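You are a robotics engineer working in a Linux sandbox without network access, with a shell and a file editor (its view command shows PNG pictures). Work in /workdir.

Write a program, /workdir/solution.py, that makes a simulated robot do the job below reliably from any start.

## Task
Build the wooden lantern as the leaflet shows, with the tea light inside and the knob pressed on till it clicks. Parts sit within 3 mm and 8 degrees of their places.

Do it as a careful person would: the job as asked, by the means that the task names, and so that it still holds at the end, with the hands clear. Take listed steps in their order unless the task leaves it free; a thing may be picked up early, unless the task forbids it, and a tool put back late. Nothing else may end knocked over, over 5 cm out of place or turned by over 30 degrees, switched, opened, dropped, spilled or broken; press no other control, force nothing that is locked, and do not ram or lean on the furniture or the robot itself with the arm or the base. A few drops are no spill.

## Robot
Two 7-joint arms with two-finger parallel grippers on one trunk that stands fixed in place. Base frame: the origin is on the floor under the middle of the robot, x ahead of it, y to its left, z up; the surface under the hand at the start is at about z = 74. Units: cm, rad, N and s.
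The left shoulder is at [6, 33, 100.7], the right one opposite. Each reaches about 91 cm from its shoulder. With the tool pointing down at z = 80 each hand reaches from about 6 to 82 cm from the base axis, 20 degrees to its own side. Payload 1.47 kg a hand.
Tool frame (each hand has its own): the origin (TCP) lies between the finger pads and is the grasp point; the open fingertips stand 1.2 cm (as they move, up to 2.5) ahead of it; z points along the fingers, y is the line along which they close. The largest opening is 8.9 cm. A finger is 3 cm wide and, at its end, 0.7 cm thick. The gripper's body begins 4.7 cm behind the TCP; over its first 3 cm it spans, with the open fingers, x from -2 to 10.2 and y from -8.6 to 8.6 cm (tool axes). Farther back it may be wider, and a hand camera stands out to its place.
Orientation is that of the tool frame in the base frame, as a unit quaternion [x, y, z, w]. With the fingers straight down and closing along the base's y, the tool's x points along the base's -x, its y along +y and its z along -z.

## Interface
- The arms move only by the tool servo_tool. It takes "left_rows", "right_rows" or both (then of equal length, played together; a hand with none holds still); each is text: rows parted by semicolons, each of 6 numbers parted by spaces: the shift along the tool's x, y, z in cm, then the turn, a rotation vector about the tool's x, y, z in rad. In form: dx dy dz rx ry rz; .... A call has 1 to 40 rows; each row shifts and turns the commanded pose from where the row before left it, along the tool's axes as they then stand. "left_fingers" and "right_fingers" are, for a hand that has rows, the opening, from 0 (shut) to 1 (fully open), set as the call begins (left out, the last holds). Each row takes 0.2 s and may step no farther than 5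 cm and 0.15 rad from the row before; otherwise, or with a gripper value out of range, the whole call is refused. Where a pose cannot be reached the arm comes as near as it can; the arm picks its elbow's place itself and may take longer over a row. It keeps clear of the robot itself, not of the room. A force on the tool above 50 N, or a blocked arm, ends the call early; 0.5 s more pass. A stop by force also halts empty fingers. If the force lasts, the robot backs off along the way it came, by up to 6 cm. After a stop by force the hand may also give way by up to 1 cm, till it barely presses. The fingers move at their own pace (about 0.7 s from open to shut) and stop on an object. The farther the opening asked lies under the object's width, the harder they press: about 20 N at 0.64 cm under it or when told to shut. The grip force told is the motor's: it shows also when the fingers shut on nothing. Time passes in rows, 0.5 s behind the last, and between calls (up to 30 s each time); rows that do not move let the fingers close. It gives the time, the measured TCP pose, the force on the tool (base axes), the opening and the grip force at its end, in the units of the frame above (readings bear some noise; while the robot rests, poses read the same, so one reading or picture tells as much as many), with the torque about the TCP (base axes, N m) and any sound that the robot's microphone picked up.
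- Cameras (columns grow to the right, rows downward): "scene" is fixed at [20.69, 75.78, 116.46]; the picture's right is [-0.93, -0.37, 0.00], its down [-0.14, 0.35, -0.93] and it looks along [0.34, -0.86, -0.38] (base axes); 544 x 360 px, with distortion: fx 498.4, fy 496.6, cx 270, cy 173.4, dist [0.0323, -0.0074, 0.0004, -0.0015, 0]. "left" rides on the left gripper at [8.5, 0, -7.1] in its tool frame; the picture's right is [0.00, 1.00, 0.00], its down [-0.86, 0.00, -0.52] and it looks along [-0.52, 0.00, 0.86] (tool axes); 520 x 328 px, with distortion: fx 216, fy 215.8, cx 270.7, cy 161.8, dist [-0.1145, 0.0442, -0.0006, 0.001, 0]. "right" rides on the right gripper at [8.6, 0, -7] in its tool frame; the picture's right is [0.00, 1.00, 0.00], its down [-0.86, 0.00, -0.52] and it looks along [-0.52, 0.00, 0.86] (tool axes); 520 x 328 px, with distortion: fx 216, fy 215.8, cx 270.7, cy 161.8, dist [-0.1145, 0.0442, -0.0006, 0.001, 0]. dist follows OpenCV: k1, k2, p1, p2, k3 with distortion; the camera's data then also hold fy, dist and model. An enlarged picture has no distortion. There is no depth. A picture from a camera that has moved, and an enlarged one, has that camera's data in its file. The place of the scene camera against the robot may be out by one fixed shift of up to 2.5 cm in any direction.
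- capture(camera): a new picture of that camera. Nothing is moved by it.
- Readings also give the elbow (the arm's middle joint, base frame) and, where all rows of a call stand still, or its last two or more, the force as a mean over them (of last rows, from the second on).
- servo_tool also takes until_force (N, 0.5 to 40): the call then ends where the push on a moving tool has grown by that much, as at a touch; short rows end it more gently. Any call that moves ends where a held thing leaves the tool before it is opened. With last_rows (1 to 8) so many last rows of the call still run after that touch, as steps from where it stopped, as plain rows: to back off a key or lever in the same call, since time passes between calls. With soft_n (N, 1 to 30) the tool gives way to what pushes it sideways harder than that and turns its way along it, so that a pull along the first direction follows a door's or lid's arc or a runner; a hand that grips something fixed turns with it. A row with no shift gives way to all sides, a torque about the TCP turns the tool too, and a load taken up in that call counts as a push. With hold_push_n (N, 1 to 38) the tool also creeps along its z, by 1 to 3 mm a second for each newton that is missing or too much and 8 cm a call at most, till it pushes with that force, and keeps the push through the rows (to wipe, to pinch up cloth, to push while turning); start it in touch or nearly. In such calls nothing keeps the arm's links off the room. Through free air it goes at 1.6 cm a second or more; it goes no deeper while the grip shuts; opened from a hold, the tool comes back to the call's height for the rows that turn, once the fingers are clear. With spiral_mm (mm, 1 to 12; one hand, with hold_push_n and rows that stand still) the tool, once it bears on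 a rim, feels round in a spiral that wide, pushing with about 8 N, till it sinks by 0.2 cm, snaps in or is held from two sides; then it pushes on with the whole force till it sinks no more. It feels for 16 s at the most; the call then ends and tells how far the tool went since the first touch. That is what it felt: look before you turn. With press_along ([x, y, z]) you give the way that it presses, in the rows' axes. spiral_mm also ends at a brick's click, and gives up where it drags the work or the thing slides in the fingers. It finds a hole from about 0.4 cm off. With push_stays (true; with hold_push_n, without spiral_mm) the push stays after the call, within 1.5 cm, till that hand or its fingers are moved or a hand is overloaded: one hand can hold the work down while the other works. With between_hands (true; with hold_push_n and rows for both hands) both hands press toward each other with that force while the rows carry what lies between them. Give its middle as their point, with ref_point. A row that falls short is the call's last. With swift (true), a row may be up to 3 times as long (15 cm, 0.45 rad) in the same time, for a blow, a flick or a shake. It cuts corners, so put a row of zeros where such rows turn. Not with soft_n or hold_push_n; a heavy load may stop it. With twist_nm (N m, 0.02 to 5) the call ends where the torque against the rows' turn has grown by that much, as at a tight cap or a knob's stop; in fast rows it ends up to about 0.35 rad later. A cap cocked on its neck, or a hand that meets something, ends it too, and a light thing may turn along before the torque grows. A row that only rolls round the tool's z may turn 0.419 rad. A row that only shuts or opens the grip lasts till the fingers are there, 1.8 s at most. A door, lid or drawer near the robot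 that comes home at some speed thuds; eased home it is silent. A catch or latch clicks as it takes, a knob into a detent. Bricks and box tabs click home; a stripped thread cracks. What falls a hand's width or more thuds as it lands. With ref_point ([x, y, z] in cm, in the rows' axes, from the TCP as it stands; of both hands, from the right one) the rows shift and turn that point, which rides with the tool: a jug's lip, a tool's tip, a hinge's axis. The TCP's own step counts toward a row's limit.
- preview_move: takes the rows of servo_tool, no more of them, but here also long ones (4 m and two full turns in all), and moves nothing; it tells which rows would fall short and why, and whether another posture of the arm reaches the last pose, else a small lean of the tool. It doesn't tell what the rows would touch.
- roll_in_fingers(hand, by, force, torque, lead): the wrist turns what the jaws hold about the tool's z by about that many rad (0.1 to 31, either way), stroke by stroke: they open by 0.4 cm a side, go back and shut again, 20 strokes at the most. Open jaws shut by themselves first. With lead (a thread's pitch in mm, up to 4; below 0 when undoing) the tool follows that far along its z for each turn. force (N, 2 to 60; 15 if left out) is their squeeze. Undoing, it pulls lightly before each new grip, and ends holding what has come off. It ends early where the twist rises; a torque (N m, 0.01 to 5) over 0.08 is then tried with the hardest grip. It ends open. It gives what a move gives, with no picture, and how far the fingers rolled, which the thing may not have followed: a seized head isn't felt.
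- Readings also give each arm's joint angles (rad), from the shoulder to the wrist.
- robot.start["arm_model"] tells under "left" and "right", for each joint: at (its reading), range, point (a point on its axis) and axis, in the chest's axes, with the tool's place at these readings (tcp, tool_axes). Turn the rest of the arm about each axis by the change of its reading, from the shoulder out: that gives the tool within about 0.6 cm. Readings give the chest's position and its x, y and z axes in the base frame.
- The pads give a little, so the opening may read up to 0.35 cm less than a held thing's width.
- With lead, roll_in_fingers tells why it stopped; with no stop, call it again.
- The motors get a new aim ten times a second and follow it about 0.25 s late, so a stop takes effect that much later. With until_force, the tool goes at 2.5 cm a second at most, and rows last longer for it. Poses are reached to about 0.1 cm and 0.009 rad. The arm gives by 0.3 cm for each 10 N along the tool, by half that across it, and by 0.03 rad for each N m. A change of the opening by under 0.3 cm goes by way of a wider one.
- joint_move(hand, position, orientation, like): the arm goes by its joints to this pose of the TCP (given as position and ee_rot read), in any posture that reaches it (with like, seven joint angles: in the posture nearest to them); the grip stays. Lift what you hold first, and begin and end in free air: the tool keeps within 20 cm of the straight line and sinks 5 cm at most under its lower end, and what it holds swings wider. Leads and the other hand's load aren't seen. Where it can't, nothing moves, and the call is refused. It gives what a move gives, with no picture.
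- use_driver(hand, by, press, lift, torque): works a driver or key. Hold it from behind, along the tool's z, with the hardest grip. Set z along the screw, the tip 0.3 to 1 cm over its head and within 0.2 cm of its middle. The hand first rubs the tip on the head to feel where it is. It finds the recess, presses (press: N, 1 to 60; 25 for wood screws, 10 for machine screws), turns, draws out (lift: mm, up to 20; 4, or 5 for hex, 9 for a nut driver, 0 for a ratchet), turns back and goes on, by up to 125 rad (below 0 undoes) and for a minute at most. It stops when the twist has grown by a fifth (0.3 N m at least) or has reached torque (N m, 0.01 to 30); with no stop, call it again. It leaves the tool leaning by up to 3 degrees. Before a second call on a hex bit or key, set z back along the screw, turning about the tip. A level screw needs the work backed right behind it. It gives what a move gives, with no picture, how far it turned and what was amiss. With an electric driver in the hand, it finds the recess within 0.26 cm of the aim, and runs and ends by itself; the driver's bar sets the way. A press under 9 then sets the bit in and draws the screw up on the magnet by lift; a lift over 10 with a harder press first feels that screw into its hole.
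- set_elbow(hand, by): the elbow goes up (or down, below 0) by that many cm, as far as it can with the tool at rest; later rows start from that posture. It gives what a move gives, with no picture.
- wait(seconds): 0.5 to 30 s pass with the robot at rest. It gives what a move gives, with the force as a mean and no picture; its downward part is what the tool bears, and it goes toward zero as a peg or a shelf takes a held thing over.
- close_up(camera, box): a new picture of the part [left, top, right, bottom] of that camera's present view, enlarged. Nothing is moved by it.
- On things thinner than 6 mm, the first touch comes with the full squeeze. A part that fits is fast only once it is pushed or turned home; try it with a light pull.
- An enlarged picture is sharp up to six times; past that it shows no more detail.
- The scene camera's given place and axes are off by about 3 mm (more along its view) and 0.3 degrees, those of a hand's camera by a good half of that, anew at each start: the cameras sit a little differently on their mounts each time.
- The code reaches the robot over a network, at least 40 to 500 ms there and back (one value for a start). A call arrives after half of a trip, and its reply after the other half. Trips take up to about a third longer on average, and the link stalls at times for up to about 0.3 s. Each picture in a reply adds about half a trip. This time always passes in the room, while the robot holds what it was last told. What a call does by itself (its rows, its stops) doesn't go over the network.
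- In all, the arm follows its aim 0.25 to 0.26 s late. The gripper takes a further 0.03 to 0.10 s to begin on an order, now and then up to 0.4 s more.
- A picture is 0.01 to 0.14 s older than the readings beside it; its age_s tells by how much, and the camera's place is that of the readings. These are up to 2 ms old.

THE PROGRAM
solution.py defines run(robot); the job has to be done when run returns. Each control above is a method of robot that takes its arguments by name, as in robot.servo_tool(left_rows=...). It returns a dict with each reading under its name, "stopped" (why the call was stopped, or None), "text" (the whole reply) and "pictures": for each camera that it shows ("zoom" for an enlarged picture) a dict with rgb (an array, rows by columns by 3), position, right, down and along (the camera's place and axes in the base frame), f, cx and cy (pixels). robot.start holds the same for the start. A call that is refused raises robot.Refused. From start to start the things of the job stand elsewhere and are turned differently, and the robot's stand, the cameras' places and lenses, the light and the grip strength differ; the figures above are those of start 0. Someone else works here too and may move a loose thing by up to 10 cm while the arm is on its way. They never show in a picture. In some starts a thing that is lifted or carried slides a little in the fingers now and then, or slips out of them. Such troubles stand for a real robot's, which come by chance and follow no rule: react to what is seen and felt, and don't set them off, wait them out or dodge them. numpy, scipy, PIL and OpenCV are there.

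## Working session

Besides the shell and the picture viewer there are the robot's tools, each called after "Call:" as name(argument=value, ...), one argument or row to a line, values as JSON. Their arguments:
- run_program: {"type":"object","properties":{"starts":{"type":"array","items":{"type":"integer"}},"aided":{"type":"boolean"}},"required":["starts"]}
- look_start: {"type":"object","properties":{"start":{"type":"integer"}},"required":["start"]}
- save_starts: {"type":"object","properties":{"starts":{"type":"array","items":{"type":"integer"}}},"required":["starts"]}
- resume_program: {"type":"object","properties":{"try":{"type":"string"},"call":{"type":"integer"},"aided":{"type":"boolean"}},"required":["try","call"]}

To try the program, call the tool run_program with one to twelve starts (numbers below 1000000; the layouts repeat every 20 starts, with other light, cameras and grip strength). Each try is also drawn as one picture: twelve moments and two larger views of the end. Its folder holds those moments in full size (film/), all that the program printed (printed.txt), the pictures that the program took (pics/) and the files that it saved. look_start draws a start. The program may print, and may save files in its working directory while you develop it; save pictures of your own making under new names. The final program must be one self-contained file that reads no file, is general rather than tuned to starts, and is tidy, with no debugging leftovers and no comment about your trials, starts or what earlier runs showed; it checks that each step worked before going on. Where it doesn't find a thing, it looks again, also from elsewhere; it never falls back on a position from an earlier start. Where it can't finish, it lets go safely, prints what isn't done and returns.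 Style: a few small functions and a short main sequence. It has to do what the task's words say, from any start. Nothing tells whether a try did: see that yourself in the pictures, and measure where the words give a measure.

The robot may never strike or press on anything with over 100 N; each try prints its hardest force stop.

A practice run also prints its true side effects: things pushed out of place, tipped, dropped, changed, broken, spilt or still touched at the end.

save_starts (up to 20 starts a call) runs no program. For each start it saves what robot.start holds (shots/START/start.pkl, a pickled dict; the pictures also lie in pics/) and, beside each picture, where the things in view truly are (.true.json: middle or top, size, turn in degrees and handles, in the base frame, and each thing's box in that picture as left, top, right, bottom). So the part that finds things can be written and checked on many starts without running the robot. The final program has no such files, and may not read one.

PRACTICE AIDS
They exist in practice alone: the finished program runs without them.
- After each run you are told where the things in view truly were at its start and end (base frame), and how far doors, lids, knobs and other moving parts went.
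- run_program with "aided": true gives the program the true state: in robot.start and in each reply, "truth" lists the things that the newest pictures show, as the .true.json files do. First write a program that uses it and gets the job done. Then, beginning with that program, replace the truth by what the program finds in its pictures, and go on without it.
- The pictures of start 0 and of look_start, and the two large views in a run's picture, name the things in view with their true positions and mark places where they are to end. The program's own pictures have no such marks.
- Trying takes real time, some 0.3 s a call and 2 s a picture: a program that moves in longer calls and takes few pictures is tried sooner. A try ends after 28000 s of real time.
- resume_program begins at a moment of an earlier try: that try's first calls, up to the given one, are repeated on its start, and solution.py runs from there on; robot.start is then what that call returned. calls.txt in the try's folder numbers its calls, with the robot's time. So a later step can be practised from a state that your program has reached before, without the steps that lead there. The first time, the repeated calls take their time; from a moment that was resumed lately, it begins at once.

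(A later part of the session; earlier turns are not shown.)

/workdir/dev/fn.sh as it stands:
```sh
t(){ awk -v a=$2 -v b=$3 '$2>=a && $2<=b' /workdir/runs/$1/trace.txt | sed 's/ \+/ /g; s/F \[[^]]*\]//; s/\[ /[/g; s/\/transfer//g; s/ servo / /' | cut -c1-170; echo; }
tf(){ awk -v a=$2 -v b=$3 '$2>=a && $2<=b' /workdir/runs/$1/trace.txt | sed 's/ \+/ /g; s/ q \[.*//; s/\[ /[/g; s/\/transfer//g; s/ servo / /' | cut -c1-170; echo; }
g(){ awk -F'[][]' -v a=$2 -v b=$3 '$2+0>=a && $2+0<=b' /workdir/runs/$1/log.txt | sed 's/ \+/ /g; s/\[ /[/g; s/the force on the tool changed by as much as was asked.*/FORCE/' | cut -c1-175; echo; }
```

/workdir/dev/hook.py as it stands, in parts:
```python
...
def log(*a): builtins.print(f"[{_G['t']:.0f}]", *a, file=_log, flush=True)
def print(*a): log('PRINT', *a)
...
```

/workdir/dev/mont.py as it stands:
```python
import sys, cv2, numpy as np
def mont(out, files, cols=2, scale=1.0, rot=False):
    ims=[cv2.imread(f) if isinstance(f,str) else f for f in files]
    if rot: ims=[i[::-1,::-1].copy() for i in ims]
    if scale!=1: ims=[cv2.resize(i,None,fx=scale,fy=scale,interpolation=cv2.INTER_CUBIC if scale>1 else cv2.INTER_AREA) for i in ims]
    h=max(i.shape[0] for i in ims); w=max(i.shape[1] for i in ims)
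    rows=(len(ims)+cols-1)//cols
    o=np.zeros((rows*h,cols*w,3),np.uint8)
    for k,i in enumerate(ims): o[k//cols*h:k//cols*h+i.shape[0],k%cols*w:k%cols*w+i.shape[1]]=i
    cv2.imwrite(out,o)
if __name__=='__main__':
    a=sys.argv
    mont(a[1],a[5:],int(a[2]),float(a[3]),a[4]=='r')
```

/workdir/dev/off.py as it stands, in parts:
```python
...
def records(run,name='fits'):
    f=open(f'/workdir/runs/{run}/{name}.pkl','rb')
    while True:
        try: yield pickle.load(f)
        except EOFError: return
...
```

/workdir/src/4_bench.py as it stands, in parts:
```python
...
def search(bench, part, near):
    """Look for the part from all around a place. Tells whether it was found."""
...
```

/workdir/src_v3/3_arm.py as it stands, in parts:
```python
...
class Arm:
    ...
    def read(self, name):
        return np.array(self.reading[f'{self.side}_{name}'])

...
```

```bash
cd /workdir; . dev/fn.sh; g 021_start44 455 680 | cut -c1-170; tf 021_start44 480 530; python3 - <<'E'
import re,glob
# every edge pinch on a panel: plan, and opening after closing
for d in sorted(glob.glob('/workdir/runs/02[01]*'))+sorted(glob.glob('/workdir/runs/01[78]*')):
    try: T=[l for l in open(d+'/trace.txt')]; L=open(d+'/log.txt').read().split('\n')
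    except: continue
    for i,l in enumerate(L):
        m=re.search(r'plan panel (.) w7.3 .*pick (\[.*?\]) yaw (\S+) lean (\S+).*call (\d+)',l)
        if not m: continue
        f=[x for x in L[i+1:i+4] if ' take panel' in x]
        if not f or not re.search(r'ttilt (89|90|91)',f[0]): continue
        n=int(m[5]); g=[t for t in T if n<int(t.split()[0])<n+30 and 'grip/take' in t]
        if g:
            w=re.search(r'(\[.*?\]) F (\[.*?\]) w (\S+) (\S+)',g[0]); e=re.search(r'at (\[.*?\]).*err (\[.*?\]) tyaw (\S+)',f[0])
            print(d[-11:],l[:6],m[1],'yaw',m[3],'lean',m[4],'tcp',w[1],'Fz',w[2].split()[-1][:-1],'w',w[3],w[4],'at',re.sub(' +',' ',e[1]),'err',re.sub(' +',' ',e[2]),e[3])
E
```

```text
[472] fit#38 call 264 examine panel r s=0.38 d=[0.08 0.07 -0.01] [10.2 -5.2 -1.4] at [35.97 -25.45 78.24] tilt 94 err [-0.83 -1.15 3.14] tyaw 46.0 ttilt 90
[488] fit#39 call 273 identify panel r s=0.98 d=[-0.01 0.23 -0.2 ] [-2.6 2.9 -1.4] at [36.77 -24.23 75.11] tilt 90 err [-0.03 0.07 0.01] tyaw 46.0 ttilt 90 of 6 first 0.9
[488] identify panel near [35.89 -25.52 78.25] s=0.98 at [36.77 -24.23 75.11] z [0.72 -0.7 -0. ] err [-0.03 0.07 0.01] tyaw 46.0 ttilt 90 cpu 3
[503] fit#40 call 278 examine panel r s=0.89 d=[-0.04 -0.04 0.17] [4.4 -4.4 -0.1] at [36.73 -24.27 75.27] tilt 90 err [-0.07 0.03 0.17] tyaw 46.0 ttilt 90
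[503] plan panel r w7.3 cost 92 rest pick [40 -27 77] yaw -44 lean -0 [25 9 4 19 131] put [56 -22 77] yaw 90 lean 0 [44 13 0 36 -103] call 278
[517] fit#41 call 281 take panel r s=0.61 d=[-0.05 -0.01 -0.05] [0. 0. -0.] at [36.68 -24.29 75.22] tilt 90 err [-0.12 0.01 0.12] tyaw 46.0 ttilt 90
[524] PRINT Trying again: the fingers did not close on the panel
[531] fit#42 call 290 examine panel r s=0.89 d=[0.23 0.29 -0.01] [-0.3 0.2 0.6] at [36.91 -23.99 75.21] tilt 90 err [-0.09 0.01 0.11] tyaw 46.0 ttilt 90
[531] plan panel r w7.3 cost 112 rest pick [40 -27 77] yaw 136 lean -7 [24 12 8 14 -64] put [56 -22 78] yaw 270 lean -7 [43 11 8 35 88] call 290
[542] fit#43 call 293 take panel r s=0.80 d=[-0.09 0.1 -0.05] [-0. -0. -0.7] at [36.82 -23.9 75.16] tilt 90 err [-0.18 0.1 0.06] tyaw 46.0 ttilt 90
[552] PRINT Trying again: the fingers did not close on the panel
[560] fit#44 call 303 examine panel r s=0.88 d=[0.59 0.47 0.11] [0.4 -0.4 2.4] at [37.4 -23.42 75.27] tilt 90 err [-0.1 -0.02 0.17] tyaw 48.0 ttilt 90
[560] plan panel r w7.3 cost 109 rest pick [37 -24 77] yaw -42 lean -0 [24 16 4 18 126] put [56 -26 77] yaw 90 lean 0 [43 8 0 36 -98] call 303
[573] fit#45 call 306 take panel r s=0.67 d=[-0.02 -0.12 -0.05] [0. 0. 0.9] at [37.38 -23.54 75.22] tilt 90 err [-0.12 -0.14 0.12] tyaw 48.0 ttilt 90
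[582] PRINT Trying again: the fingers did not close on the panel
[588] fit#46 call 316 examine panel r s=0.89 d=[0.27 0.42 0.02] [-0.2 0.2 -0.2] at [37.65 -23.13 75.24] tilt 90 err [-0.05 -0.03 0.14] tyaw 49.0 ttilt 90
[588] plan panel r w7.3 cost 119 rest pick [38 -23 77] yaw 139 lean 0 [24 17 3 19 -54] put [56 -26 77] yaw 270 lean 0 [43 8 0 36 82] call 316
[598] fit#47 call 319 take panel r s=0.76 d=[-0.03 0.03 -0.06] [-0. -0. -0.7] at [37.62 -23.1 75.18] tilt 90 err [-0.08 -0. 0.08] tyaw 49.0 ttilt 90
[611] PRINT Trying again: the fingers did not close on the panel
[619] fit#48 call 333 examine panel r s=0.83 d=[0.5 0.39 0.12] [0.4 -0.2 -0. ] at [38.12 -22.72 75.3 ] tilt 90 err [-0.08 -0.02 0.2 ] tyaw 48.0 ttilt 90
[619] plan panel r w7.3 cost 121 rest pick [41 -26 77] yaw -43 lean 22 [23 23 45 18 110] put [56 -21 78] yaw 90 lean 23 [43 7 25 39 -70] call 333
[635] fit#49 call 336 take panel r s=0.49 d=[-0.18 0.11 -0.02] [-0. 0. 0.1] at [37.94 -22.6 75.28] tilt 90 err [-0.26 0.1 0.18] tyaw 48.0 ttilt 90
[638] PRINT Trying again: the panel is not where it was
[644] fit#50 call 342 examine panel r s=0.90 d=[-0.01 -0.03 -0.09] [-0.6 0.4 0.1] at [38.1 -22.75 75.22] tilt 90 err [-0.1 -0.05 0.12] tyaw 48.0 ttilt 90
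[644] plan panel r w7.3 cost 145 rest pick [41 -25 77] yaw -41 lean -30 [36 1 20 55 158] put [56 -22 78] yaw 90 lean -30 [48 23 24 58 -134] call 342
[662] fit#51 call 345 take panel r s=0.96 d=[-0.03 -0.04 -0.04] [-0. 0. -0.3] at [38.07 -22.79 75.17] tilt 90 err [-0.13 -0.09 0.07] tyaw 48.0 ttilt 90
[670] PRINT Trying again: the fingers did not close on the panel
[678] fit#52 call 354 examine panel r s=0.88 d=[0.24 0.36 0.04] [0.2 -0.1 1.5] at [38.31 -22.43 75.21] tilt 90 err [-0.09 -0.03 0.11] tyaw 49.0 ttilt 90
[678] plan panel r w7.3 cost 155 rest pick [40 -24 77] yaw 138 lean -45 [22 56 66 45 -116] put [56 -24 78] yaw 270 lean -45 [45 -6 43 57 135] call 354

267 480.2 r cross/travel/look [38.99, -22.9, 98.51] F [-0.2, -0.4, -0.2] w 8.86 0.0
269 483.8 r cross/travel/look [38.98, -28.06, 98.48] F [-0.7, -0.5, 0.2] w 8.86 0.0
271 487.1 r cross/travel/look [32.63, -34.44, 96.82] F [0.3, 0.9, 0.2] w 8.86 0.0
272 488.0 r travel/look/search [32.65, -34.41, 96.7] F [-0.7, 0.0, 0.1] w 8.86 0.1
274 498.1 r cross/travel/look [36.82, -20.67, 87.12] F [1.1, -0.3, 0.1] w 8.86 0.1
275 499.0 r travel/look/examine [36.82, -20.67, 86.8] F [0.1, -0.3, 0.4] w 8.86 0.1
277 502.8 r cross/travel/look [38.81, -24.3, 87.12] F [1.1, -0.4, 0.9] w 8.86 0.2
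279 515.9 r cross/travel/take [39.27, -27.42, 80.32] F [-0.4, 0.5, -0.5] w 8.86 0.1
280 516.8 r travel/take [39.28, -27.34, 80.0] F [0.2, -0.5, -0.3] w 8.86 0.0
282 519.2 r take [39.43, -27.23, 76.8] F [-0.1, 0.4, -0.7] w 8.86 0.0
283 520.0 r settle/take [39.42, -27.24, 76.8] F [0.2, 0.3, -0.2] w 8.86 0.0
284 521.1 r grip/take [39.42, -27.35, 77.14] F [-4.0, -2.3, 11.1] w 6.15 4.8
285 522.6 r grip/let_go [39.4, -27.35, 77.1] F [-0.4, -0.4, -0.2] w 7.42 0.1
286 524.5 r let_go [39.13, -27.4, 81.89] F [0.2, -0.1, 0.1] w 7.42 0.0
287 526.8 r cross/travel/look [36.66, -20.52, 86.95] F [-0.1, 0.0, 0.1] w 8.88 0.0

020_start14 [1253] r yaw 181 lean 0 tcp [55.98, 13.1, 78.11] Fz 2.8 w 7.31 28.1 at [51.93 12.79 76.37] err [-0.07 -0.01 -0.03] -89.0
020_start14 [1314] r yaw -89 lean -53 tcp [57.23, -46.45, 77.22] Fz 0.2 w 7.24 27.9 at [ 57.14 -42.05 75.08] err [-0.06 -0.05 -0.02] -179.0
020_start54 [822]  l yaw -90 lean 7 tcp [35.91, 23.78, 76.94] Fz 8.2 w 7.27 27.9 at [36.03 19.96 74.94] err [-0.17 -0.04 -0.16] 1.0
020_start54 [859]  l yaw 91 lean -45 tcp [35.92, 24.26, 77.25] Fz 3.7 w 7.24 27.8 at [35.89 19.87 75.03] err [-0.21 -0.03 -0.07] -178.0
021_start40 [768]  r yaw -90 lean -45 tcp [51.8, -31.59, 77.31] Fz 0.0 w 7.25 28.1 at [ 51.9 -27.26 75.13] err [-0.1 -0.06 0.03] 180.0
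021_start40 [958]  l yaw 177 lean -0 tcp [38.44, 25.52, 76.71] Fz 4.4 w 7.29 28.0 at [36.26 25.65 74.99] err [-0.14 0.05 -0.11] 87.0
021_start40 [1036] l yaw 75 lean 6 tcp [34.49, 10.96, 76.87] Fz 5.0 w 7.27 27.7 at [34.6 11.03 74.99] err [-0. 0.23 -0.11] 165.0
021_start40 [1117] l yaw 76 lean 13 tcp [33.67, 7.13, 76.84] Fz 2.3 w 7.32 27.6 at [34.68 10.79 75.03] err [ 0.08 0.09 -0.07] 165.0
021_start40 [1170] r yaw -90 lean -53 tcp [51.88, -31.74, 77.19] Fz 0.8 w 7.24 27.8 at [ 51.96 -27.3 75.12] err [-0.04 -0.1 0.02] 0.0
021_start40 [1373] l yaw 181 lean -7 tcp [43.18, 16.8, 78.51] Fz 12.6 w 6.2 4.9 at [47.87 16.62 76.31] err [ 0.07 0.12 -0.19] -89.0
021_start40 [1398] l yaw -3 lean 30 tcp [44.59, 15.25, 78.58] Fz 1.2 w 7.26 28.0 at [48.2 16.37 76.33] err [ 0.2 0.17 -0.17] -87.0
021_start40 [1440] l yaw 270 lean 9 tcp [35.71, 39.0, 77.22] Fz 18.4 w 6.23 14.2 at [35.99 34.72 75.02] err [-0.01 0.02 -0.08] 180.0
021_start40 [1465] l yaw 91 lean -8 tcp [36.46, 38.88, 76.98] Fz 13.9 w 7.26 27.8 at [36.72 34.7 75.02] err [ 0.12 0.1 -0.08] -179.0
021_start40 [1492] l yaw 91 lean -8 tcp [36.08, 38.76, 77.28] Fz 21.5 w 6.16 7.9 at [36.18 34.56 75.01] err [ 0.08 0.06 -0.09] -179.0
021_start40 [1511] l yaw -89 lean 8 tcp [36.74, 38.68, 77.23] Fz 18.0 w 6.26 13.8 at [37.02 34.46 74.99] err [ 0.02 0.06 -0.11] -179.0
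021_start40 [1537] l yaw 88 lean -53 tcp [37.57, 38.95, 77.21] Fz 2.8 w 7.28 28.0 at [37.42 34.46 75.05] err [ 0.12 0.06 -0.05] 178.0
021_start41 [760]  r yaw 225 lean 2 tcp [56.83, 12.37, 78.63] Fz 2.2 w 6.06 0.0 at [54.29 9.39 76.65] err [-0.11 -0.01 -0.05] -45.0
021_start41 [807]  l yaw 222 lean 2 tcp [57.76, 11.52, 78.3] Fz 4.6 w 7.29 27.6 at [54.95 8.89 76.64] err [ 0.05 -0.11 -0.06] -48.0
021_start41 [855]  r yaw 226 lean -7 tcp [38.11, 5.02, 76.9] Fz 0.2 w 7.24 28.0 at [40.86 7.63 75.1 ] err [-0.14 0.13 -0. ] 135.0
021_start41 [909]  r yaw 90 lean 8 tcp [60.37, -36.93, 76.98] Fz 2.5 w 7.24 27.9 at [ 60.52 -32.79 75.07] err [-0.08 0.11 -0.03] -1.0
021_start41 [964]  r yaw 89 lean 7 tcp [60.75, -36.76, 77.01] Fz 4.5 w 7.26 27.9 at [ 60.81 -32.58 75.09] err [-0.09 0.12 -0.01] -1.0
021_start41 [1000] r yaw 89 lean -52 tcp [60.81, -30.01, 77.21] Fz 0.6 w 7.25 27.6 at [ 60.73 -32.63 75.1 ] err [-0.07 0.07 0. ] 179.0
021_start42 [724]  r yaw 90 lean -37 tcp [30.99, -36.1, 77.25] Fz 1.8 w 7.23 23.8 at [ 30.96 -40.38 75.1 ] err [-0.04 0.02 0. ] 0.0
021_start44 [503]  r yaw -44 lean -0 tcp [39.42, -27.35, 77.14] Fz 11.1 w 6.15 4.8 at [ 36.68 -24.29 75.22] err [-0.12 0.01 0.12] 46.0
021_start44 [531]  r yaw 136 lean -7 tcp [39.68, -26.67, 77.3] Fz 16.7 w 6.27 9.6 at [ 36.82 -23.9 75.16] err [-0.18 0.1 0.06] 46.0
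021_start44 [560]  r yaw -42 lean -0 tcp [37.33, -23.76, 77.15] Fz 10.1 w 6.18 3.8 at [ 37.38 -23.54 75.22] err [-0.12 -0.14 0.12] 48.0
021_start44 [588]  r yaw 139 lean 0 tcp [37.63, -23.25, 77.16] Fz 10.3 w 6.17 3.8 at [ 37.62 -23.1 75.18] err [-0.08 -0. 0.08] 49.0
021_start44 [619]  r yaw -43 lean 22 tcp [40.79, -25.44, 77.63] Fz 8.4 w 6.18 3.6 at [ 37.94 -22.6 75.28] err [-0.26 0.1 0.18] 48.0
021_start44 [644]  r yaw -41 lean -30 tcp [40.79, -25.44, 77.63] Fz 8.4 w 6.18 3.6 at [ 38.07 -22.79 75.17] err [-0.13 -0.09 0.07] 48.0
021_start44 [678]  r yaw 138 lean -45 tcp [39.65, -23.83, 77.6] Fz 10.5 w 6.2 7.0 at [ 38.34 -22.4 75.18] err [-0.06 -0. 0.08] 49.0
021_start44 [719]  r yaw 142 lean 7 tcp [41.96, -24.89, 77.29] Fz 10.4 w 6.23 6.7 at [ 38.66 -22.17 75.12] err [-0.04 -0.07 0.02] 51.0
021_start44 [750]  l yaw 144 lean -0 tcp [42.08, -24.51, 77.18] Fz 4.9 w 6.1 2.1 at [ 39.12 -21.71 75.2 ] err [ 0.22 -0.01 0.1 ] 53.0
021_start44 [802]  r yaw -35 lean 23 tcp [39.23, -21.94, 77.57] Fz 11.8 w 6.19 5.5 at [ 38.89 -21.44 75.19] err [-0.21 -0.04 0.09] 55.0
021_start44 [834]  r yaw -32 lean -45 tcp [41.47, -22.88, 77.61] Fz 6.6 w 6.12 2.7 at [ 39.24 -21.18 75.15] err [-0.06 -0.08 0.05] 56.0
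021_start44 [869]  r yaw 148 lean 22 tcp [41.04, -22.05, 77.55] Fz 8.2 w 6.16 4.0 at [ 39.58 -20.9 75.21] err [ 0.08 -0.2 0.11] 58.0
021_start44 [902]  r yaw -31 lean 0 tcp [42.37, -22.25, 77.16] Fz 8.3 w 6.18 4.2 at [ 39.64 -20.43 75.2 ] err [-0.06 -0.03 0.1 ] 59.0
021_start44 [934]  r yaw 150 lean -0 tcp [42.18, -21.7, 77.44] Fz 19.0 w 6.28 8.6 at [ 39.91 -20.01 75.19] err [ 0.01 -0.01 0.09] 60.0
021_start44 [962]  r yaw -30 lean 0 tcp [42.18, -21.7, 77.44] Fz 19.0 w 6.28 8.6 at [ 39.93 -20.11 75.17] err [ 0.03 -0.11 0.07] 60.0
021_start44 [990]  r yaw 150 lean -15 tcp [42.18, -21.7, 77.44] Fz 19.0 w 6.28 8.6 at [ 39.82 -20.02 75.23] err [-0.08 -0.02 0.13] 60.0
021_start44 [1024] l yaw -29 lean 0 tcp [41.97, -20.93, 77.19] Fz 3.0 w 6.05 1.1 at [ 40.18 -19.61 75.24] err [ 0.08 -0.01 0.14] 61.0
021_start44 [1076] r yaw -26 lean -45 tcp [44.09, -21.58, 77.63] Fz 5.4 w 6.08 2.1 at [ 40.16 -19.3 75.24] err [-0.14 -0.1 0.14] 63.0
021_start45 [1139] l yaw 46 lean -45 tcp [50.6, -19.13, 77.38] Fz 2.1 w 7.24 27.9 at [ 47.37 -22.16 75.04] err [-0.03 0.14 -0.06] -45.0
021_start46 [765]  r yaw 141 lean 0 tcp [53.33, -35.71, 78.06] Fz 1.7 w 6.02 0.5 at [ 50.63 -32.67 76.27] err [-0.17 0.13 -0.03] 51.0
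021_start46 [791]  r yaw 143 lean 0 tcp [47.84, -30.67, 78.35] Fz 8.5 w 6.11 2.6 at [ 51.16 -32.26 76.26] err [ 0.06 0.04 -0.04] 53.0
021_start46 [817]  r yaw 143 lean 0 tcp [51.07, -32.55, 78.16] Fz 3.4 w 6.08 2.3 at [ 51.34 -32. 76.24] err [-0.06 0.1 -0.06] 53.0
021_start46 [842]  r yaw -39 lean 7 tcp [49.02, -30.29, 78.18] Fz -0.7 w 7.22 21.1 at [ 51.78 -31.45 76.27] err [-0.02 0.05 -0.03] 53.0
021_start46 [906]  l yaw 270 lean 8 tcp [50.82, 28.61, 77.36] Fz 2.4 w 5.97 0.3 at [51. 24.43 75.05] err [-0.1 -0.17 -0.05] 180.0
021_start46 [932]  l yaw 88 lean -9 tcp [51.58, 28.47, 77.01] Fz 7.6 w 7.25 20.4 at [51.43 24.34 75.06] err [-0.07 -0.16 -0.04] 178.0
021_start46 [962]  l yaw 90 lean -9 tcp [51.04, 28.72, 76.98] Fz 6.1 w 7.28 20.6 at [51.06 24.55 75.07] err [-0.04 -0.15 -0.03] -179.0
021_start46 [993]  l yaw 91 lean -10 tcp [51.04, 28.48, 76.96] Fz 7.4 w 7.3 21.0 at [51.08 24.4 75.08] err [-0.02 -0.1 -0.02] -179.0
021_start46 [1021] l yaw 90 lean -10 tcp [50.95, 28.6, 76.97] Fz 5.4 w 7.29 20.9 at [51.07 24.44 75.09] err [-0.03 -0.16 -0.01] -180.0
021_start46 [1052] l yaw 91 lean -10 tcp [51.07, 28.49, 76.99] Fz 6.6 w 7.23 20.6 at [51.01 24.36 75.1 ] err [-0.09 -0.14 0. ] -179.0
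021_start46 [1080] l yaw 91 lean -9 tcp [50.86, 28.57, 77.02] Fz 7.4 w 7.23 21.4 at [50.99 24.38 75.05] err [-0.01 -0.12 -0.05] -180.0
021_start46 [1108] l yaw 91 lean -45 tcp [50.83, 28.77, 77.25] Fz 3.8 w 7.27 21.1 at [50.99 24.39 75.04] err [-0.01 -0.11 -0.06] -179.0
021_start46 [1234] l yaw 179 lean -30 tcp [59.21, 7.35, 78.56] Fz 1.6 w 7.25 21.1 at [62.64 7.28 76.37] err [-0.06 -0.12 -0.13] -91.0
021_start46 [1267] l yaw -89 lean 10 tcp [50.93, 28.34, 77.0] Fz 7.6 w 7.31 20.8 at [51.01 24.32 75.07] err [ 0.01 -0.28 -0.03] -180.0
021_start46 [1308] l yaw -89 lean 10 tcp [51.03, 28.63, 76.94] Fz 6.1 w 7.25 21.1 at [51.09 24.54 75.11] err [-0.01 -0.26 0.01] -179.0
021_start46 [1341] l yaw 90 lean -45 tcp [51.01, 28.88, 77.28] Fz 1.6 w 7.24 20.9 at [51.01 24.56 75.05] err [-0.09 -0.14 -0.05] -180.0
017_start20 [1407] l yaw 216 lean -0 tcp [35.54, -9.89, 76.72] Fz 2.9 w 7.27 21.1 at [37.35 -8.48 75.03] err [-0.05 0.02 -0.07] 126.0
017_start20 [1458] l yaw 125 lean -45 tcp [34.54, -5.81, 78.02] Fz 8.2 w 0.0 15.1 at [37.39 -8.92 75.25] err [-0.11 -0.02 0.15] 37.0
017_start20 [1526] l yaw 118 lean 0 tcp [41.8, -10.98, 76.71] Fz 2.5 w 7.35 20.7 at [40.09 -7.75 75.03] err [-0.21 0.15 -0.07] 28.0
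017_start20 [1571] l yaw 127 lean -0 tcp [34.88, -6.19, 77.69] Fz 6.7 w 0.0 14.7 at [37.42 -8.91 75.18] err [-0.08 -0.01 0.08] 37.0
017_start20 [1638] l yaw 125 lean 8 tcp [42.03, -9.81, 76.89] Fz 1.9 w 7.27 20.9 at [40.33 -7.39 75.02] err [-0.07 0.01 -0.08] 35.0
017_start20 [1683] l yaw 127 lean 0 tcp [34.84, -6.16, 77.73] Fz 1.3 w 0.03 16.9 at [37.42 -8.77 75.19] err [-0.08 -0.07 0.09] 37.0
017_start20 [1748] l yaw 126 lean -8 tcp [42.19, -10.45, 77.89] Fz 6.0 w 0.0 14.4 at [40.1 -7.04 75.04] err [-0.2 0.06 -0.06] 36.0
017_start20 [1824] l yaw 137 lean 7 tcp [44.69, -7.85, 76.9] Fz 0.2 w 7.25 20.8 at [41.94 -5.25 75.03] err [-0.06 -0.05 -0.07] 47.0
017_start20 [1874] l yaw 127 lean -0 tcp [34.9, -5.93, 77.72] Fz 0.7 w 0.0 17.3 at [37.4 -8.71 75.14] err [-0.1 -0.01 0.04] 37.0
017_start20 [1936] l yaw 126 lean -7 tcp [42.29, -10.4, 77.87] Fz 13.1 w 0.02 14.8 at [40.42 -6.89 75.11] err [-0.18 0.11 0.01] 36.0
017_start20 [2269] l yaw 126 lean -37 tcp [36.12, -7.1, 77.59] Fz -0.1 w 7.24 21.0 at [37.31 -8.53 75.32] err [-0.09 -0.03 -0.08] 37.0
017_start20 [2402] l yaw 250 lean 0 tcp [36.2, 19.33, 77.55] Fz 2.3 w 3.65 10.5 at [37.12 21.42 75.12] err [-0.08 0.02 0.02] 159.0
017_start24 [948]  r yaw 228 lean 0 tcp [34.98, 6.9, 76.73] Fz -0.7 w 7.28 22.5 at [37.65 9.89 75.08] err [ 0.05 -0.01 -0.02] -42.0
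017_start24 [990]  r yaw 192 lean -7 tcp [50.21, -23.72, 76.89] Fz 0.9 w 7.3 21.2 at [ 52.38 -23.23 75.08] err [ 0.08 -0.03 -0.02] -78.0
017_start24 [1020] r yaw 192 lean -0 tcp [48.27, -24.02, 76.73] Fz -0.3 w 7.31 21.8 at [ 52.28 -23.19 75.08] err [ 0.08 0.01 -0.02] -78.0
017_start24 [1050] r yaw 191 lean -30 tcp [48.64, -24.0, 77.24] Fz 0.4 w 7.24 21.7 at [ 52.26 -23.28 75.09] err [ 0.06 0.02 -0.01] -78.0
017_start26 [723]  l yaw 109 lean -23 tcp [62.75, 11.69, 78.55] Fz 2.4 w 7.25 23.3 at [63.81 8.49 76.32] err [-0.09 -0.01 -0.18] -161.0
018_start25 [602]  l yaw 45 lean -45 tcp [48.96, -21.31, 77.7] Fz 5.4 w 6.07 3.1 at [ 46.89 -22.98 75.08] err [-0.01 -0.08 -0.02] -46.0
018_start25 [651]  r yaw 46 lean -45 tcp [49.69, -19.61, 77.37] Fz 2.2 w 7.21 27.8 at [ 46.46 -22.7 75.06] err [ 0.06 0. -0.04] -45.0
018_start25 [730]  l yaw 226 lean 30 tcp [49.23, -19.87, 77.38] Fz 2.9 w 7.24 27.8 at [ 46.66 -22.26 75.04] err [-0.04 -0.06 -0.06] -44.0
```

```bash
cd /workdir/dev && cat > t23.py <<'E'
from off import *
import re
for d in sorted(glob.glob('/workdir/runs/02[01]*'))+sorted(glob.glob('/workdir/runs/018*')):
    run=d.split('/')[-1]; T=[l for l in open(d+'/trace.txt')]; L=open(d+'/log.txt').read().split('\n'); S={s['n']:s for s in records(run,'states')}
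    for i,l in enumerate(L):
        m=re.search(r'plan panel (.) w7.3 .*pick (\[.*?\]) yaw (\S+) lean (\S+) (\[.*?\]).*call (\d+)',l)
        if not m: continue
        f=[x for x in L[i+1:i+4] if ' take panel' in x]
        if not f or not re.search(r'ttilt (89|90|91)',f[0]): continue
        n=int(m[6]); g=[k for k,t in enumerate(T) if n<int(t.split()[0])<n+30 and 'grip/take' in t]
        if g and run!='021_start44':
            w=re.search(r'(\[.*?\]) F (\[.*?\]) w (\S+) (\S+)',T[g[0]]); w0=re.search(r'(\[.*?\]) F (\[.*?\])',T[g[0]-1]); e=re.search(r'at (\[.*?\]).*err (\[.*?\]) tyaw (\S+)',f[0])
            P=S[n]['parts'][S[n]['index']][1]; err=np.array(e[2][1:-1].split(),float); ok=float(w[3])>7
            if not ok or i%3==0: print('ok  ' if ok else 'MISS',run[-6:],l[:6],m[1],'lean',m[4],re.sub(' +',' ',m[5]),'roll %.1f'%np.degrees(P[2,0]),'z0',w0[1].split()[-1][:-1],'Fz',w0[2].split()[-1][:-1],w[2].split()[-1][:-1],'across %.2f dz %.2f'%(err@P[:3,0],err[2]),'z',e[1].split()[-1], 'settles',sum('settle' in t for t in T[g[0]-10:g[0]]))
E
python3 t23.py; . ./fn.sh; tf 021_start40 1445 1460; g 021_start40 1425 1470
```

```text
ok   tart40 [1036] l lean 6 [ 29 -40 10 25 -53] roll -3.1 z0 76.71 Fz -0.7 5.0 across 0.07 dz -0.11 z 74.99] settles 1
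ok   tart40 [1117] l lean 13 [ 33 -48 14 35 -40] roll 2.3 z0 76.76 Fz -0.1 2.3 across 0.05 dz -0.07 z 75.03] settles 5
ok   tart40 [1170] r lean -53 [ 44 -19 42 67 147] roll -0.0 z0 77.17 Fz 0.4 0.8 across 0.04 dz 0.02 z 75.12] settles 1
MISS tart40 [1373] l lean -7 [ 30 -24 1 18 27] roll 2.4 z0 78.0 Fz -1.0 12.6 across -0.13 dz -0.19 z 76.31] settles 3
MISS tart40 [1440] l lean 9 [23 15 14 23 58] roll -3.3 z0 76.72 Fz -0.2 18.4 across 0.01 dz -0.08 z 75.02] settles 2
ok   tart40 [1465] l lean -8 [ 23 14 13 23 -119] roll -3.0 z0 76.74 Fz 0.7 13.9 across -0.12 dz -0.08 z 75.02] settles 2
MISS tart40 [1492] l lean -8 [ 22 14 13 22 -119] roll 3.5 z0 76.81 Fz -0.2 21.5 across 0.08 dz -0.09 z 75.01] settles 1
MISS tart40 [1511] l lean 8 [24 13 13 23 62] roll 2.6 z0 76.75 Fz 0.3 18.0 across 0.02 dz -0.11 z 74.99] settles 2
MISS tart41 [760]  r lean 2 [61 42 2 64 1] roll -2.7 z0 78.08 Fz 0.2 2.2 across 0.07 dz -0.05 z 76.65] settles 4
ok   tart41 [807]  l lean 2 [ 48 -22 2 40 62] roll -2.0 z0 78.09 Fz -0.4 4.6 across -0.11 dz -0.06 z 76.64] settles 6
ok   tart41 [855]  r lean -7 [ 39 50 5 24 -11] roll 3.2 z0 76.88 Fz -0.1 0.2 across -0.19 dz -0.00 z ] settles 2
ok   tart41 [909]  r lean 8 [ 46 -6 9 37 -75] roll 2.3 z0 76.89 Fz -0.1 2.5 across -0.08 dz -0.03 z 75.07] settles 3
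ok   tart42 [724]  r lean -37 [ 22 18 38 47 -149] roll 0.0 z0 77.21 Fz -0.5 1.8 across -0.04 dz 0.00 z ] settles 1
ok   tart45 [1139] l lean -45 [ 63 -36 35 78 -114] roll -2.2 z0 77.17 Fz 0.7 2.1 across -0.12 dz -0.06 z 75.04] settles 2
MISS tart46 [765]  r lean 0 [36 -8 26 25 -3] roll 19.3 z0 77.99 Fz 0.0 1.7 across -0.02 dz -0.03 z 76.27] settles 3
MISS tart46 [791]  r lean 0 [30 -1 28 20 -7] roll 19.1 z0 77.98 Fz -1.0 8.5 across 0.05 dz -0.04 z 76.26] settles 2
MISS tart46 [817]  r lean 0 [34 -4 27 23 -4] roll 19.3 z0 77.91 Fz 0.2 3.4 across 0.02 dz -0.06 z 76.24] settles 2
MISS tart46 [906]  l lean 8 [36 -4 11 25 80] roll 3.8 z0 76.75 Fz -0.1 2.4 across -0.10 dz -0.05 z 75.05] settles 1
MISS tart25 [602]  l lean -45 [ 63 -38 35 77 -113] roll -2.3 z0 77.28 Fz 0.1 5.4 across 0.05 dz -0.02 z 75.08] settles 1
ok   tart25 [730]  l lean 30 [ 62 -42 25 68 74] roll 2.3 z0 77.19 Fz -0.3 2.9 across -0.02 dz -0.06 z 75.04] settles 3
776 1446.0 l cross/travel/take [35.7, 38.85, 80.51] F [-0.1, -0.3, 0.7] w 8.88 0.0
777 1446.7 l travel/take [35.73, 38.86, 79.93] F [-0.4, 0.0, -0.1] w 8.88 0.0
779 1448.9 l take [35.93, 38.78, 76.79] F [0.3, -0.8, -0.2] w 8.88 0.0
780 1449.7 l settle/take [35.94, 38.78, 76.8] F [-0.7, -0.7, -0.4] w 8.88 0.1
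781 1450.4 l settle/take [35.9, 38.87, 76.72] F [0.2, 0.3, -0.2] w 8.88 0.1
782 1452.2 l grip/take [35.71, 39.0, 77.22] F [-10.4, 2.7, 18.4] w 6.23 14.2
783 1454.0 l grip/let_go [35.7, 39.03, 77.35] F [-0.3, 0.9, 0.1] w 7.42 0.1
784 1455.8 l let_go [35.64, 38.88, 81.64] F [0.4, -0.3, 0.1] w 7.42 0.0

[1440] fit#114 call 775 examine panel l s=0.78 d=[-0.01 0.22 -0.74] [-1.6 -3. 0.2] at [35.99 34.83 75.07] tilt 91 err [-0.01 0.13 -0.03] tyaw 180.0 ttilt 90
[1440] plan panel l w7.3 cost 109 rest pick [36 39 77] yaw 270 lean 9 [23 15 14 23 58] put [36 39 78] yaw 270 lean 7 [24 14 10 28 64] call 775
[1447] fit#115 call 778 take panel l s=0.58 d=[-0. -0.11 -0.05] [0. 0. -0.1] at [35.99 34.72 75.02] tilt 91 err [-0.01 0.02 -0.08] tyaw 180.0 ttilt 90
[1456] PRINT Trying again: the fingers did not close on the panel
[1465] fit#116 call 788 examine panel l s=0.60 d=[0.69 -0.02 0.07] [0.4 0.2 1. ] at [36.68 34.71 75.09] tilt 91 err [0.08 0.11 -0.01] tyaw -179.0 ttilt 90
[1465] plan panel l w7.3 cost 97 rest pick [37 39 77] yaw 91 lean -8 [23 14 13 23 -119] put [36 39 78] yaw 90 lean -7 [24 14 10 28 -116] call 788
```

```bash
cd /workdir && . dev/fn.sh; g 021_start41 895 1090 | cut -c1-165; echo 43; g 021_start43 528 700 | cut -c1-165; grep -n "50 N\|above" runs/021_start43/log.txt | cut -c1-220
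```

```text
[909] fit#67 call 438 examine panel r s=0.93 d=[-0.22 -0.13 -0.56] [-0.1 -2.1 -0.6] at [60.52 -32.9 75.12] tilt 90 err [-0.08 -0. 0.02] tyaw -1.0 ttilt 90
[909] plan panel r w7.3 cost 78 rest pick [60 -37 77] yaw 90 lean 8 [46 -6 9 37 -75] put [61 -37 78] yaw 90 lean 7 [48 -6 8 42 -76] call 438
[919] fit#68 call 441 take panel r s=0.71 d=[-0.01 0.11 -0.05] [-0. 0.1 -0.1] at [60.52 -32.79 75.07] tilt 90 err [-0.08 0.11 -0.03] tyaw -1.0 ttilt 90
[946] fit#69 call 455 examine panel r s=0.85 d=[0.13 -0.03 -0.63] [0.2 -0.3 -1.5] at [60.88 -32.66 75.1 ] tilt 90 err [-0.02 0.04 0. ] tyaw -1.0 ttilt 90
[946] plan panel r w7.3 cost 35 seat pick [61 -37 77] yaw 269 lean -53 [53 -22 39 74 139] put [49 -2 89] yaw 1 lean 37 [36 42 42 25 105] call 455
[954] stop 456 cross/travel/take [60.54, -35.92, 81.85] [0.6, -0.6, -0.6] stopped in row 26 (right hand): the arm was blocked; the commanded pose is now the measured
[956] stop 458 let_go/transfer/transfer [60.46, -35.7, 82.01] [0.2, -1.2, -0.4] stopped in row 2 (right hand): the arm was blocked; the commanded pose is now the mea
[956] PRINT Trying again: the right arm was stopped on its way: stopped in row 2 (right hand): the arm was blocked; the commanded pose is now the measured one
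[964] fit#70 call 462 examine panel r s=0.85 d=[-0.02 0.01 -0.01] [-0.1 -2.4 0. ] at [60.86 -32.65 75.12] tilt 90 err [-0.04 0.05 0.02] tyaw -1.0 ttilt 90
[964] plan panel r w7.3 cost 86 rest pick [61 -37 77] yaw 89 lean 7 [46 -6 9 37 -76] put [61 -29 78] yaw 270 lean 7 [48 7 8 42 76] call 462
[974] fit#71 call 465 take panel r s=0.71 d=[-0.04 0.07 -0.03] [0. 0.1 -0. ] at [60.81 -32.58 75.09] tilt 90 err [-0.09 0.12 -0.01] tyaw -1.0 ttilt 90
[1000] fit#72 call 477 examine panel r s=0.84 d=[-0.22 -0.04 -0.59] [1.4 -0.5 -0.6] at [60.68 -32.71 75.18] tilt 88 err [-0.12 -0.01 0.08] tyaw 179.0 ttilt 90
[1000] plan panel r w7.3 cost 41 seat pick [61 -30 77] yaw 89 lean -52 [54 21 39 75 -139] put [49 -2 89] yaw 1 lean 37 [36 42 42 25 105] call 477
[1009] fit#73 call 480 take panel r s=1.00 d=[0.05 0.08 -0.02] [-0. 0. -0.3] at [60.73 -32.63 75.1 ] tilt 90 err [-0.07 0.07 0. ] tyaw 179.0 ttilt 90
[1027] fit#74 call 488 take_aim panel r s=0.98 d=[0.01 -0.02 -0.03] [0.1 0.3 0. ] at [50.91 -1.56 94.06] tilt 1 err [0.01 0.04 0.06] tyaw 91.0 ttilt 0
[1027] fit#75 call 488 take_aim base r s=0.70 d=[-0.3 -0.01 0.04] [-0. -0.1 -0.2] at [54.8 -1.6 75.86] tilt 0 err [-0.2 0. 0.06] tyaw -89.0 ttilt 0
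[1033] stop 491 enter/seat_load/transfer [48.44, -1.61, 95.07] [-0.6, -0.4, 1.1] stopped in row 6 (right hand): FORCE
[1034] fit#76 call 493 take_aim panel r s=0.97 d=[-0.05 0.02 -0.07] [0. 0.1 -0. ] at [50.5 -1.61 94.18] tilt 0 err [0. -0.01 -0.02] tyaw 91.0 ttilt 0
[1034] fit#77 call 493 take_aim base r s=0.76 d=[0.02 -0.01 -0. ] [0.1 -0. 0.2] at [54.82 -1.61 75.86] tilt 0 err [-0.18 -0.01 0.06] tyaw -89.0 ttilt 0
[1060] fit#78 call 504 examine panel r s=0.98 d=[0.12 -0.13 0. ] [0. 0.1 0.1] at [50.75 -1.8 81.95] tilt 0 err [-0.05 0. 0.05] tyaw 91.0 ttilt 0
[1060] fit#79 call 504 examine base r s=0.75 d=[0.12 0.02 0.05] [0.1 -0. 0.3] at [54.95 -1.59 75.91] tilt 0 err [-0.05 0.01 0.11] tyaw -89.0 ttilt 0
[1070] fit#80 call 509 examine frame r s=0.80 d=[-0.14 -0.07 0.05] [0.2 0.1 -1. ] at [58.46 -17.47 75.55] tilt 0 err [-0.04 0.03 0.05] tyaw -86.0 ttilt 0
[1070] plan frame r w3.0 cost 1 seat pick [59 -22 78] yaw 184 lean 0 [46 12 0 39 -8] put [55 -6 90] yaw 181 lean 0 [50 29 0 58 -28] call 509
[1074] fit#81 call 512 take frame r s=0.85 d=[0.03 0.02 0.03] [0. -0. -0.] at [58.5 -17.45 75.56] tilt 0 err [-0. 0.05 0.06] tyaw -86.0 ttilt 0
[1087] fit#82 call 519 take_aim frame r s=0.92 d=[0.01 0.05 -0.03] [0.1 0.1 0. ] at [54.93 -1.6 90.84] tilt 1 err [0.03 -0. 0.04] tyaw -88.0 ttilt 0
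[1087] fit#83 call 519 take_aim base r s=0.82 d=[0.07 -0.03 -0. ] [-0. -0. 0.1] at [55.02 -1.61 75.91] tilt 0 err [0.02 -0.01 0.11] tyaw -89.0 ttilt 0

43
[528] DROP panel [59.43 -1.25 95.93]
[532] PRINT Trying again: the panel slipped out of the fingers
[539] fit#37 call 260 examine panel l s=0.08 d=[0.01 -0.3 -0. ] [-6.5 5.1 -6.9] at [59.43 -1.56 95.9 ] tilt 8 err [4.73 -4.36 15.2 ] tyaw -90.0 ttilt 42
[560] fit#38 call 270 identify panel l s=0.86 d=[0.1 -0.06 -0.05] [0.1 0.1 0.5] at [54.67 2.94 80.65] tilt 42 err [-0.03 0.14 -0.05] tyaw -90.0 ttilt 42 of 6 first 0
[560] identify panel near [59.41 -1.25 95.9 ] s=0.86 at [54.67 2.94 80.65] z [-0.67 0. 0.75] err [-0.03 0.14 -0.05] tyaw -90.0 ttilt 42 cpu 3
[576] fit#39 call 275 examine panel l s=0.97 d=[0.03 -0.03 -0.01] [-0.2 -0.2 0.2] at [54.7 2.91 80.64] tilt 42 err [-0. 0.11 -0.06] tyaw -90.0 ttilt 42
[576] fit#40 call 275 examine base l s=0.76 d=[-0.09 -0.01 0.03] [0. 0. 0.1] at [55. -1.36 75.8 ] tilt 0 err [-0. 0.14 0. ] tyaw -90.0 ttilt 0
[576] plan panel l w0.4 cost 65 seat pick [51 -1 84] yaw 93 lean 6 [41 -46 53 35 0] put [59 2 91] yaw 270 lean 8 [54 -28 6 60 114] call 275
[592] fit#41 call 278 take panel l s=0.98 d=[-0.06 -0.07 -0. ] [0. -0. -0.3] at [54.64 2.84 80.64] tilt 42 err [-0.06 0.04 -0.06] tyaw -90.0 ttilt 42
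[610] fit#42 call 285 take_aim panel l s=0.80 d=[0. 0.12 -0.09] [1. 0. 0.] at [59.06 -1.33 93.96] tilt 1 err [0.06 0.07 -0.04] tyaw 90.0 ttilt 0
[610] fit#43 call 285 take_aim base l s=0.33 d=[-0.36 -0.01 -0. ] [0. 0. -0.9] at [54.64 -1.38 75.8 ] tilt 0 err [0.34 -0.28 -0. ] tyaw -85.0 ttilt 0
[612] fit#44 call 287 take_aim base l s=0.63 d=[-0.7 0.32 -0.01] [-0. 0.1 4.1] at [54.29 -1.04 75.79] tilt 0 err [-0.01 0.06 -0.01] tyaw -85.0 ttilt 0
[642] fit#45 call 300 examine panel l s=0.92 d=[-0.05 0.29 0.02] [2.8 0.4 0.1] at [58.45 -0.45 81.87] tilt 3 err [0.05 0.25 -0.03] tyaw 95.0 ttilt 0
[642] fit#46 call 300 examine base l s=0.90 d=[-0.03 0.07 0. ] [0.1 -0.1 0.8] at [54.27 -0.97 75.79] tilt 0 err [-0.03 0.13 -0.01] tyaw -85.0 ttilt 0
[653] fit#47 call 305 examine panel l s=0.97 d=[-0.05 -0.15 -0.1 ] [0.1 0.2 -0. ] at [53.03 16.14 79.97] tilt 0 err [0.03 0.14 -0.13] tyaw -90.0 ttilt 0
[653] plan panel l w0.4 cost 8 seat pick [53 16 85] yaw 90 lean 0 [43 -20 0 47 -70] put [55 -5 87] yaw 185 lean 0 [55 -38 0 60 43] call 305
[660] fit#48 call 308 take panel l s=0.97 d=[0.02 -0. -0.01] [-0. -0. 0.] at [53.05 16.14 79.96] tilt 0 err [0.05 0.14 -0.14] tyaw -90.0 ttilt 0
[674] PRINT Trying again: the panel slipped out of the fingers
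[680] fit#49 call 319 examine panel l s=0.08 d=[0.93 0.02 -0.06] [1. 1.2 -21.8] at [54.25 10.71 90.11] tilt 2 err [-2.75 -5.29 10.01] tyaw -90.0 ttilt 0
[700] fit#50 call 329 identify panel l s=0.89 d=[0.02 -0.07 -0.11] [-65.6 -25.6 -164.7] at [53.67 5.07 78.14] tilt 98 err [0.07 0.07 -0.06] tyaw 1.0 ttilt 82 of 4 fi
[700] identify panel near [53.32 10.69 90.17] s=0.88 at [53.67 5.08 78.14] z [0.08 -0.99 0.15] err [0.07 0.08 -0.06] tyaw 1.0 ttilt 82 cpu 3

135:[1487]   stop 578 travel/shove/transfer [68.15, -3.46, 85.43] [0.4, -1.7, 4.1] stopped in row 5 (right hand): the force on the tool passed its limit at 50 N (the readings are from after the stop); the commanded pose 
136:[1496] PRINT Trying again: the right arm was stopped on its way: stopped in row 5 (right hand): the force on the tool passed its limit at 50 N (the readings are from after the stop); the commanded pose is now the mea
```

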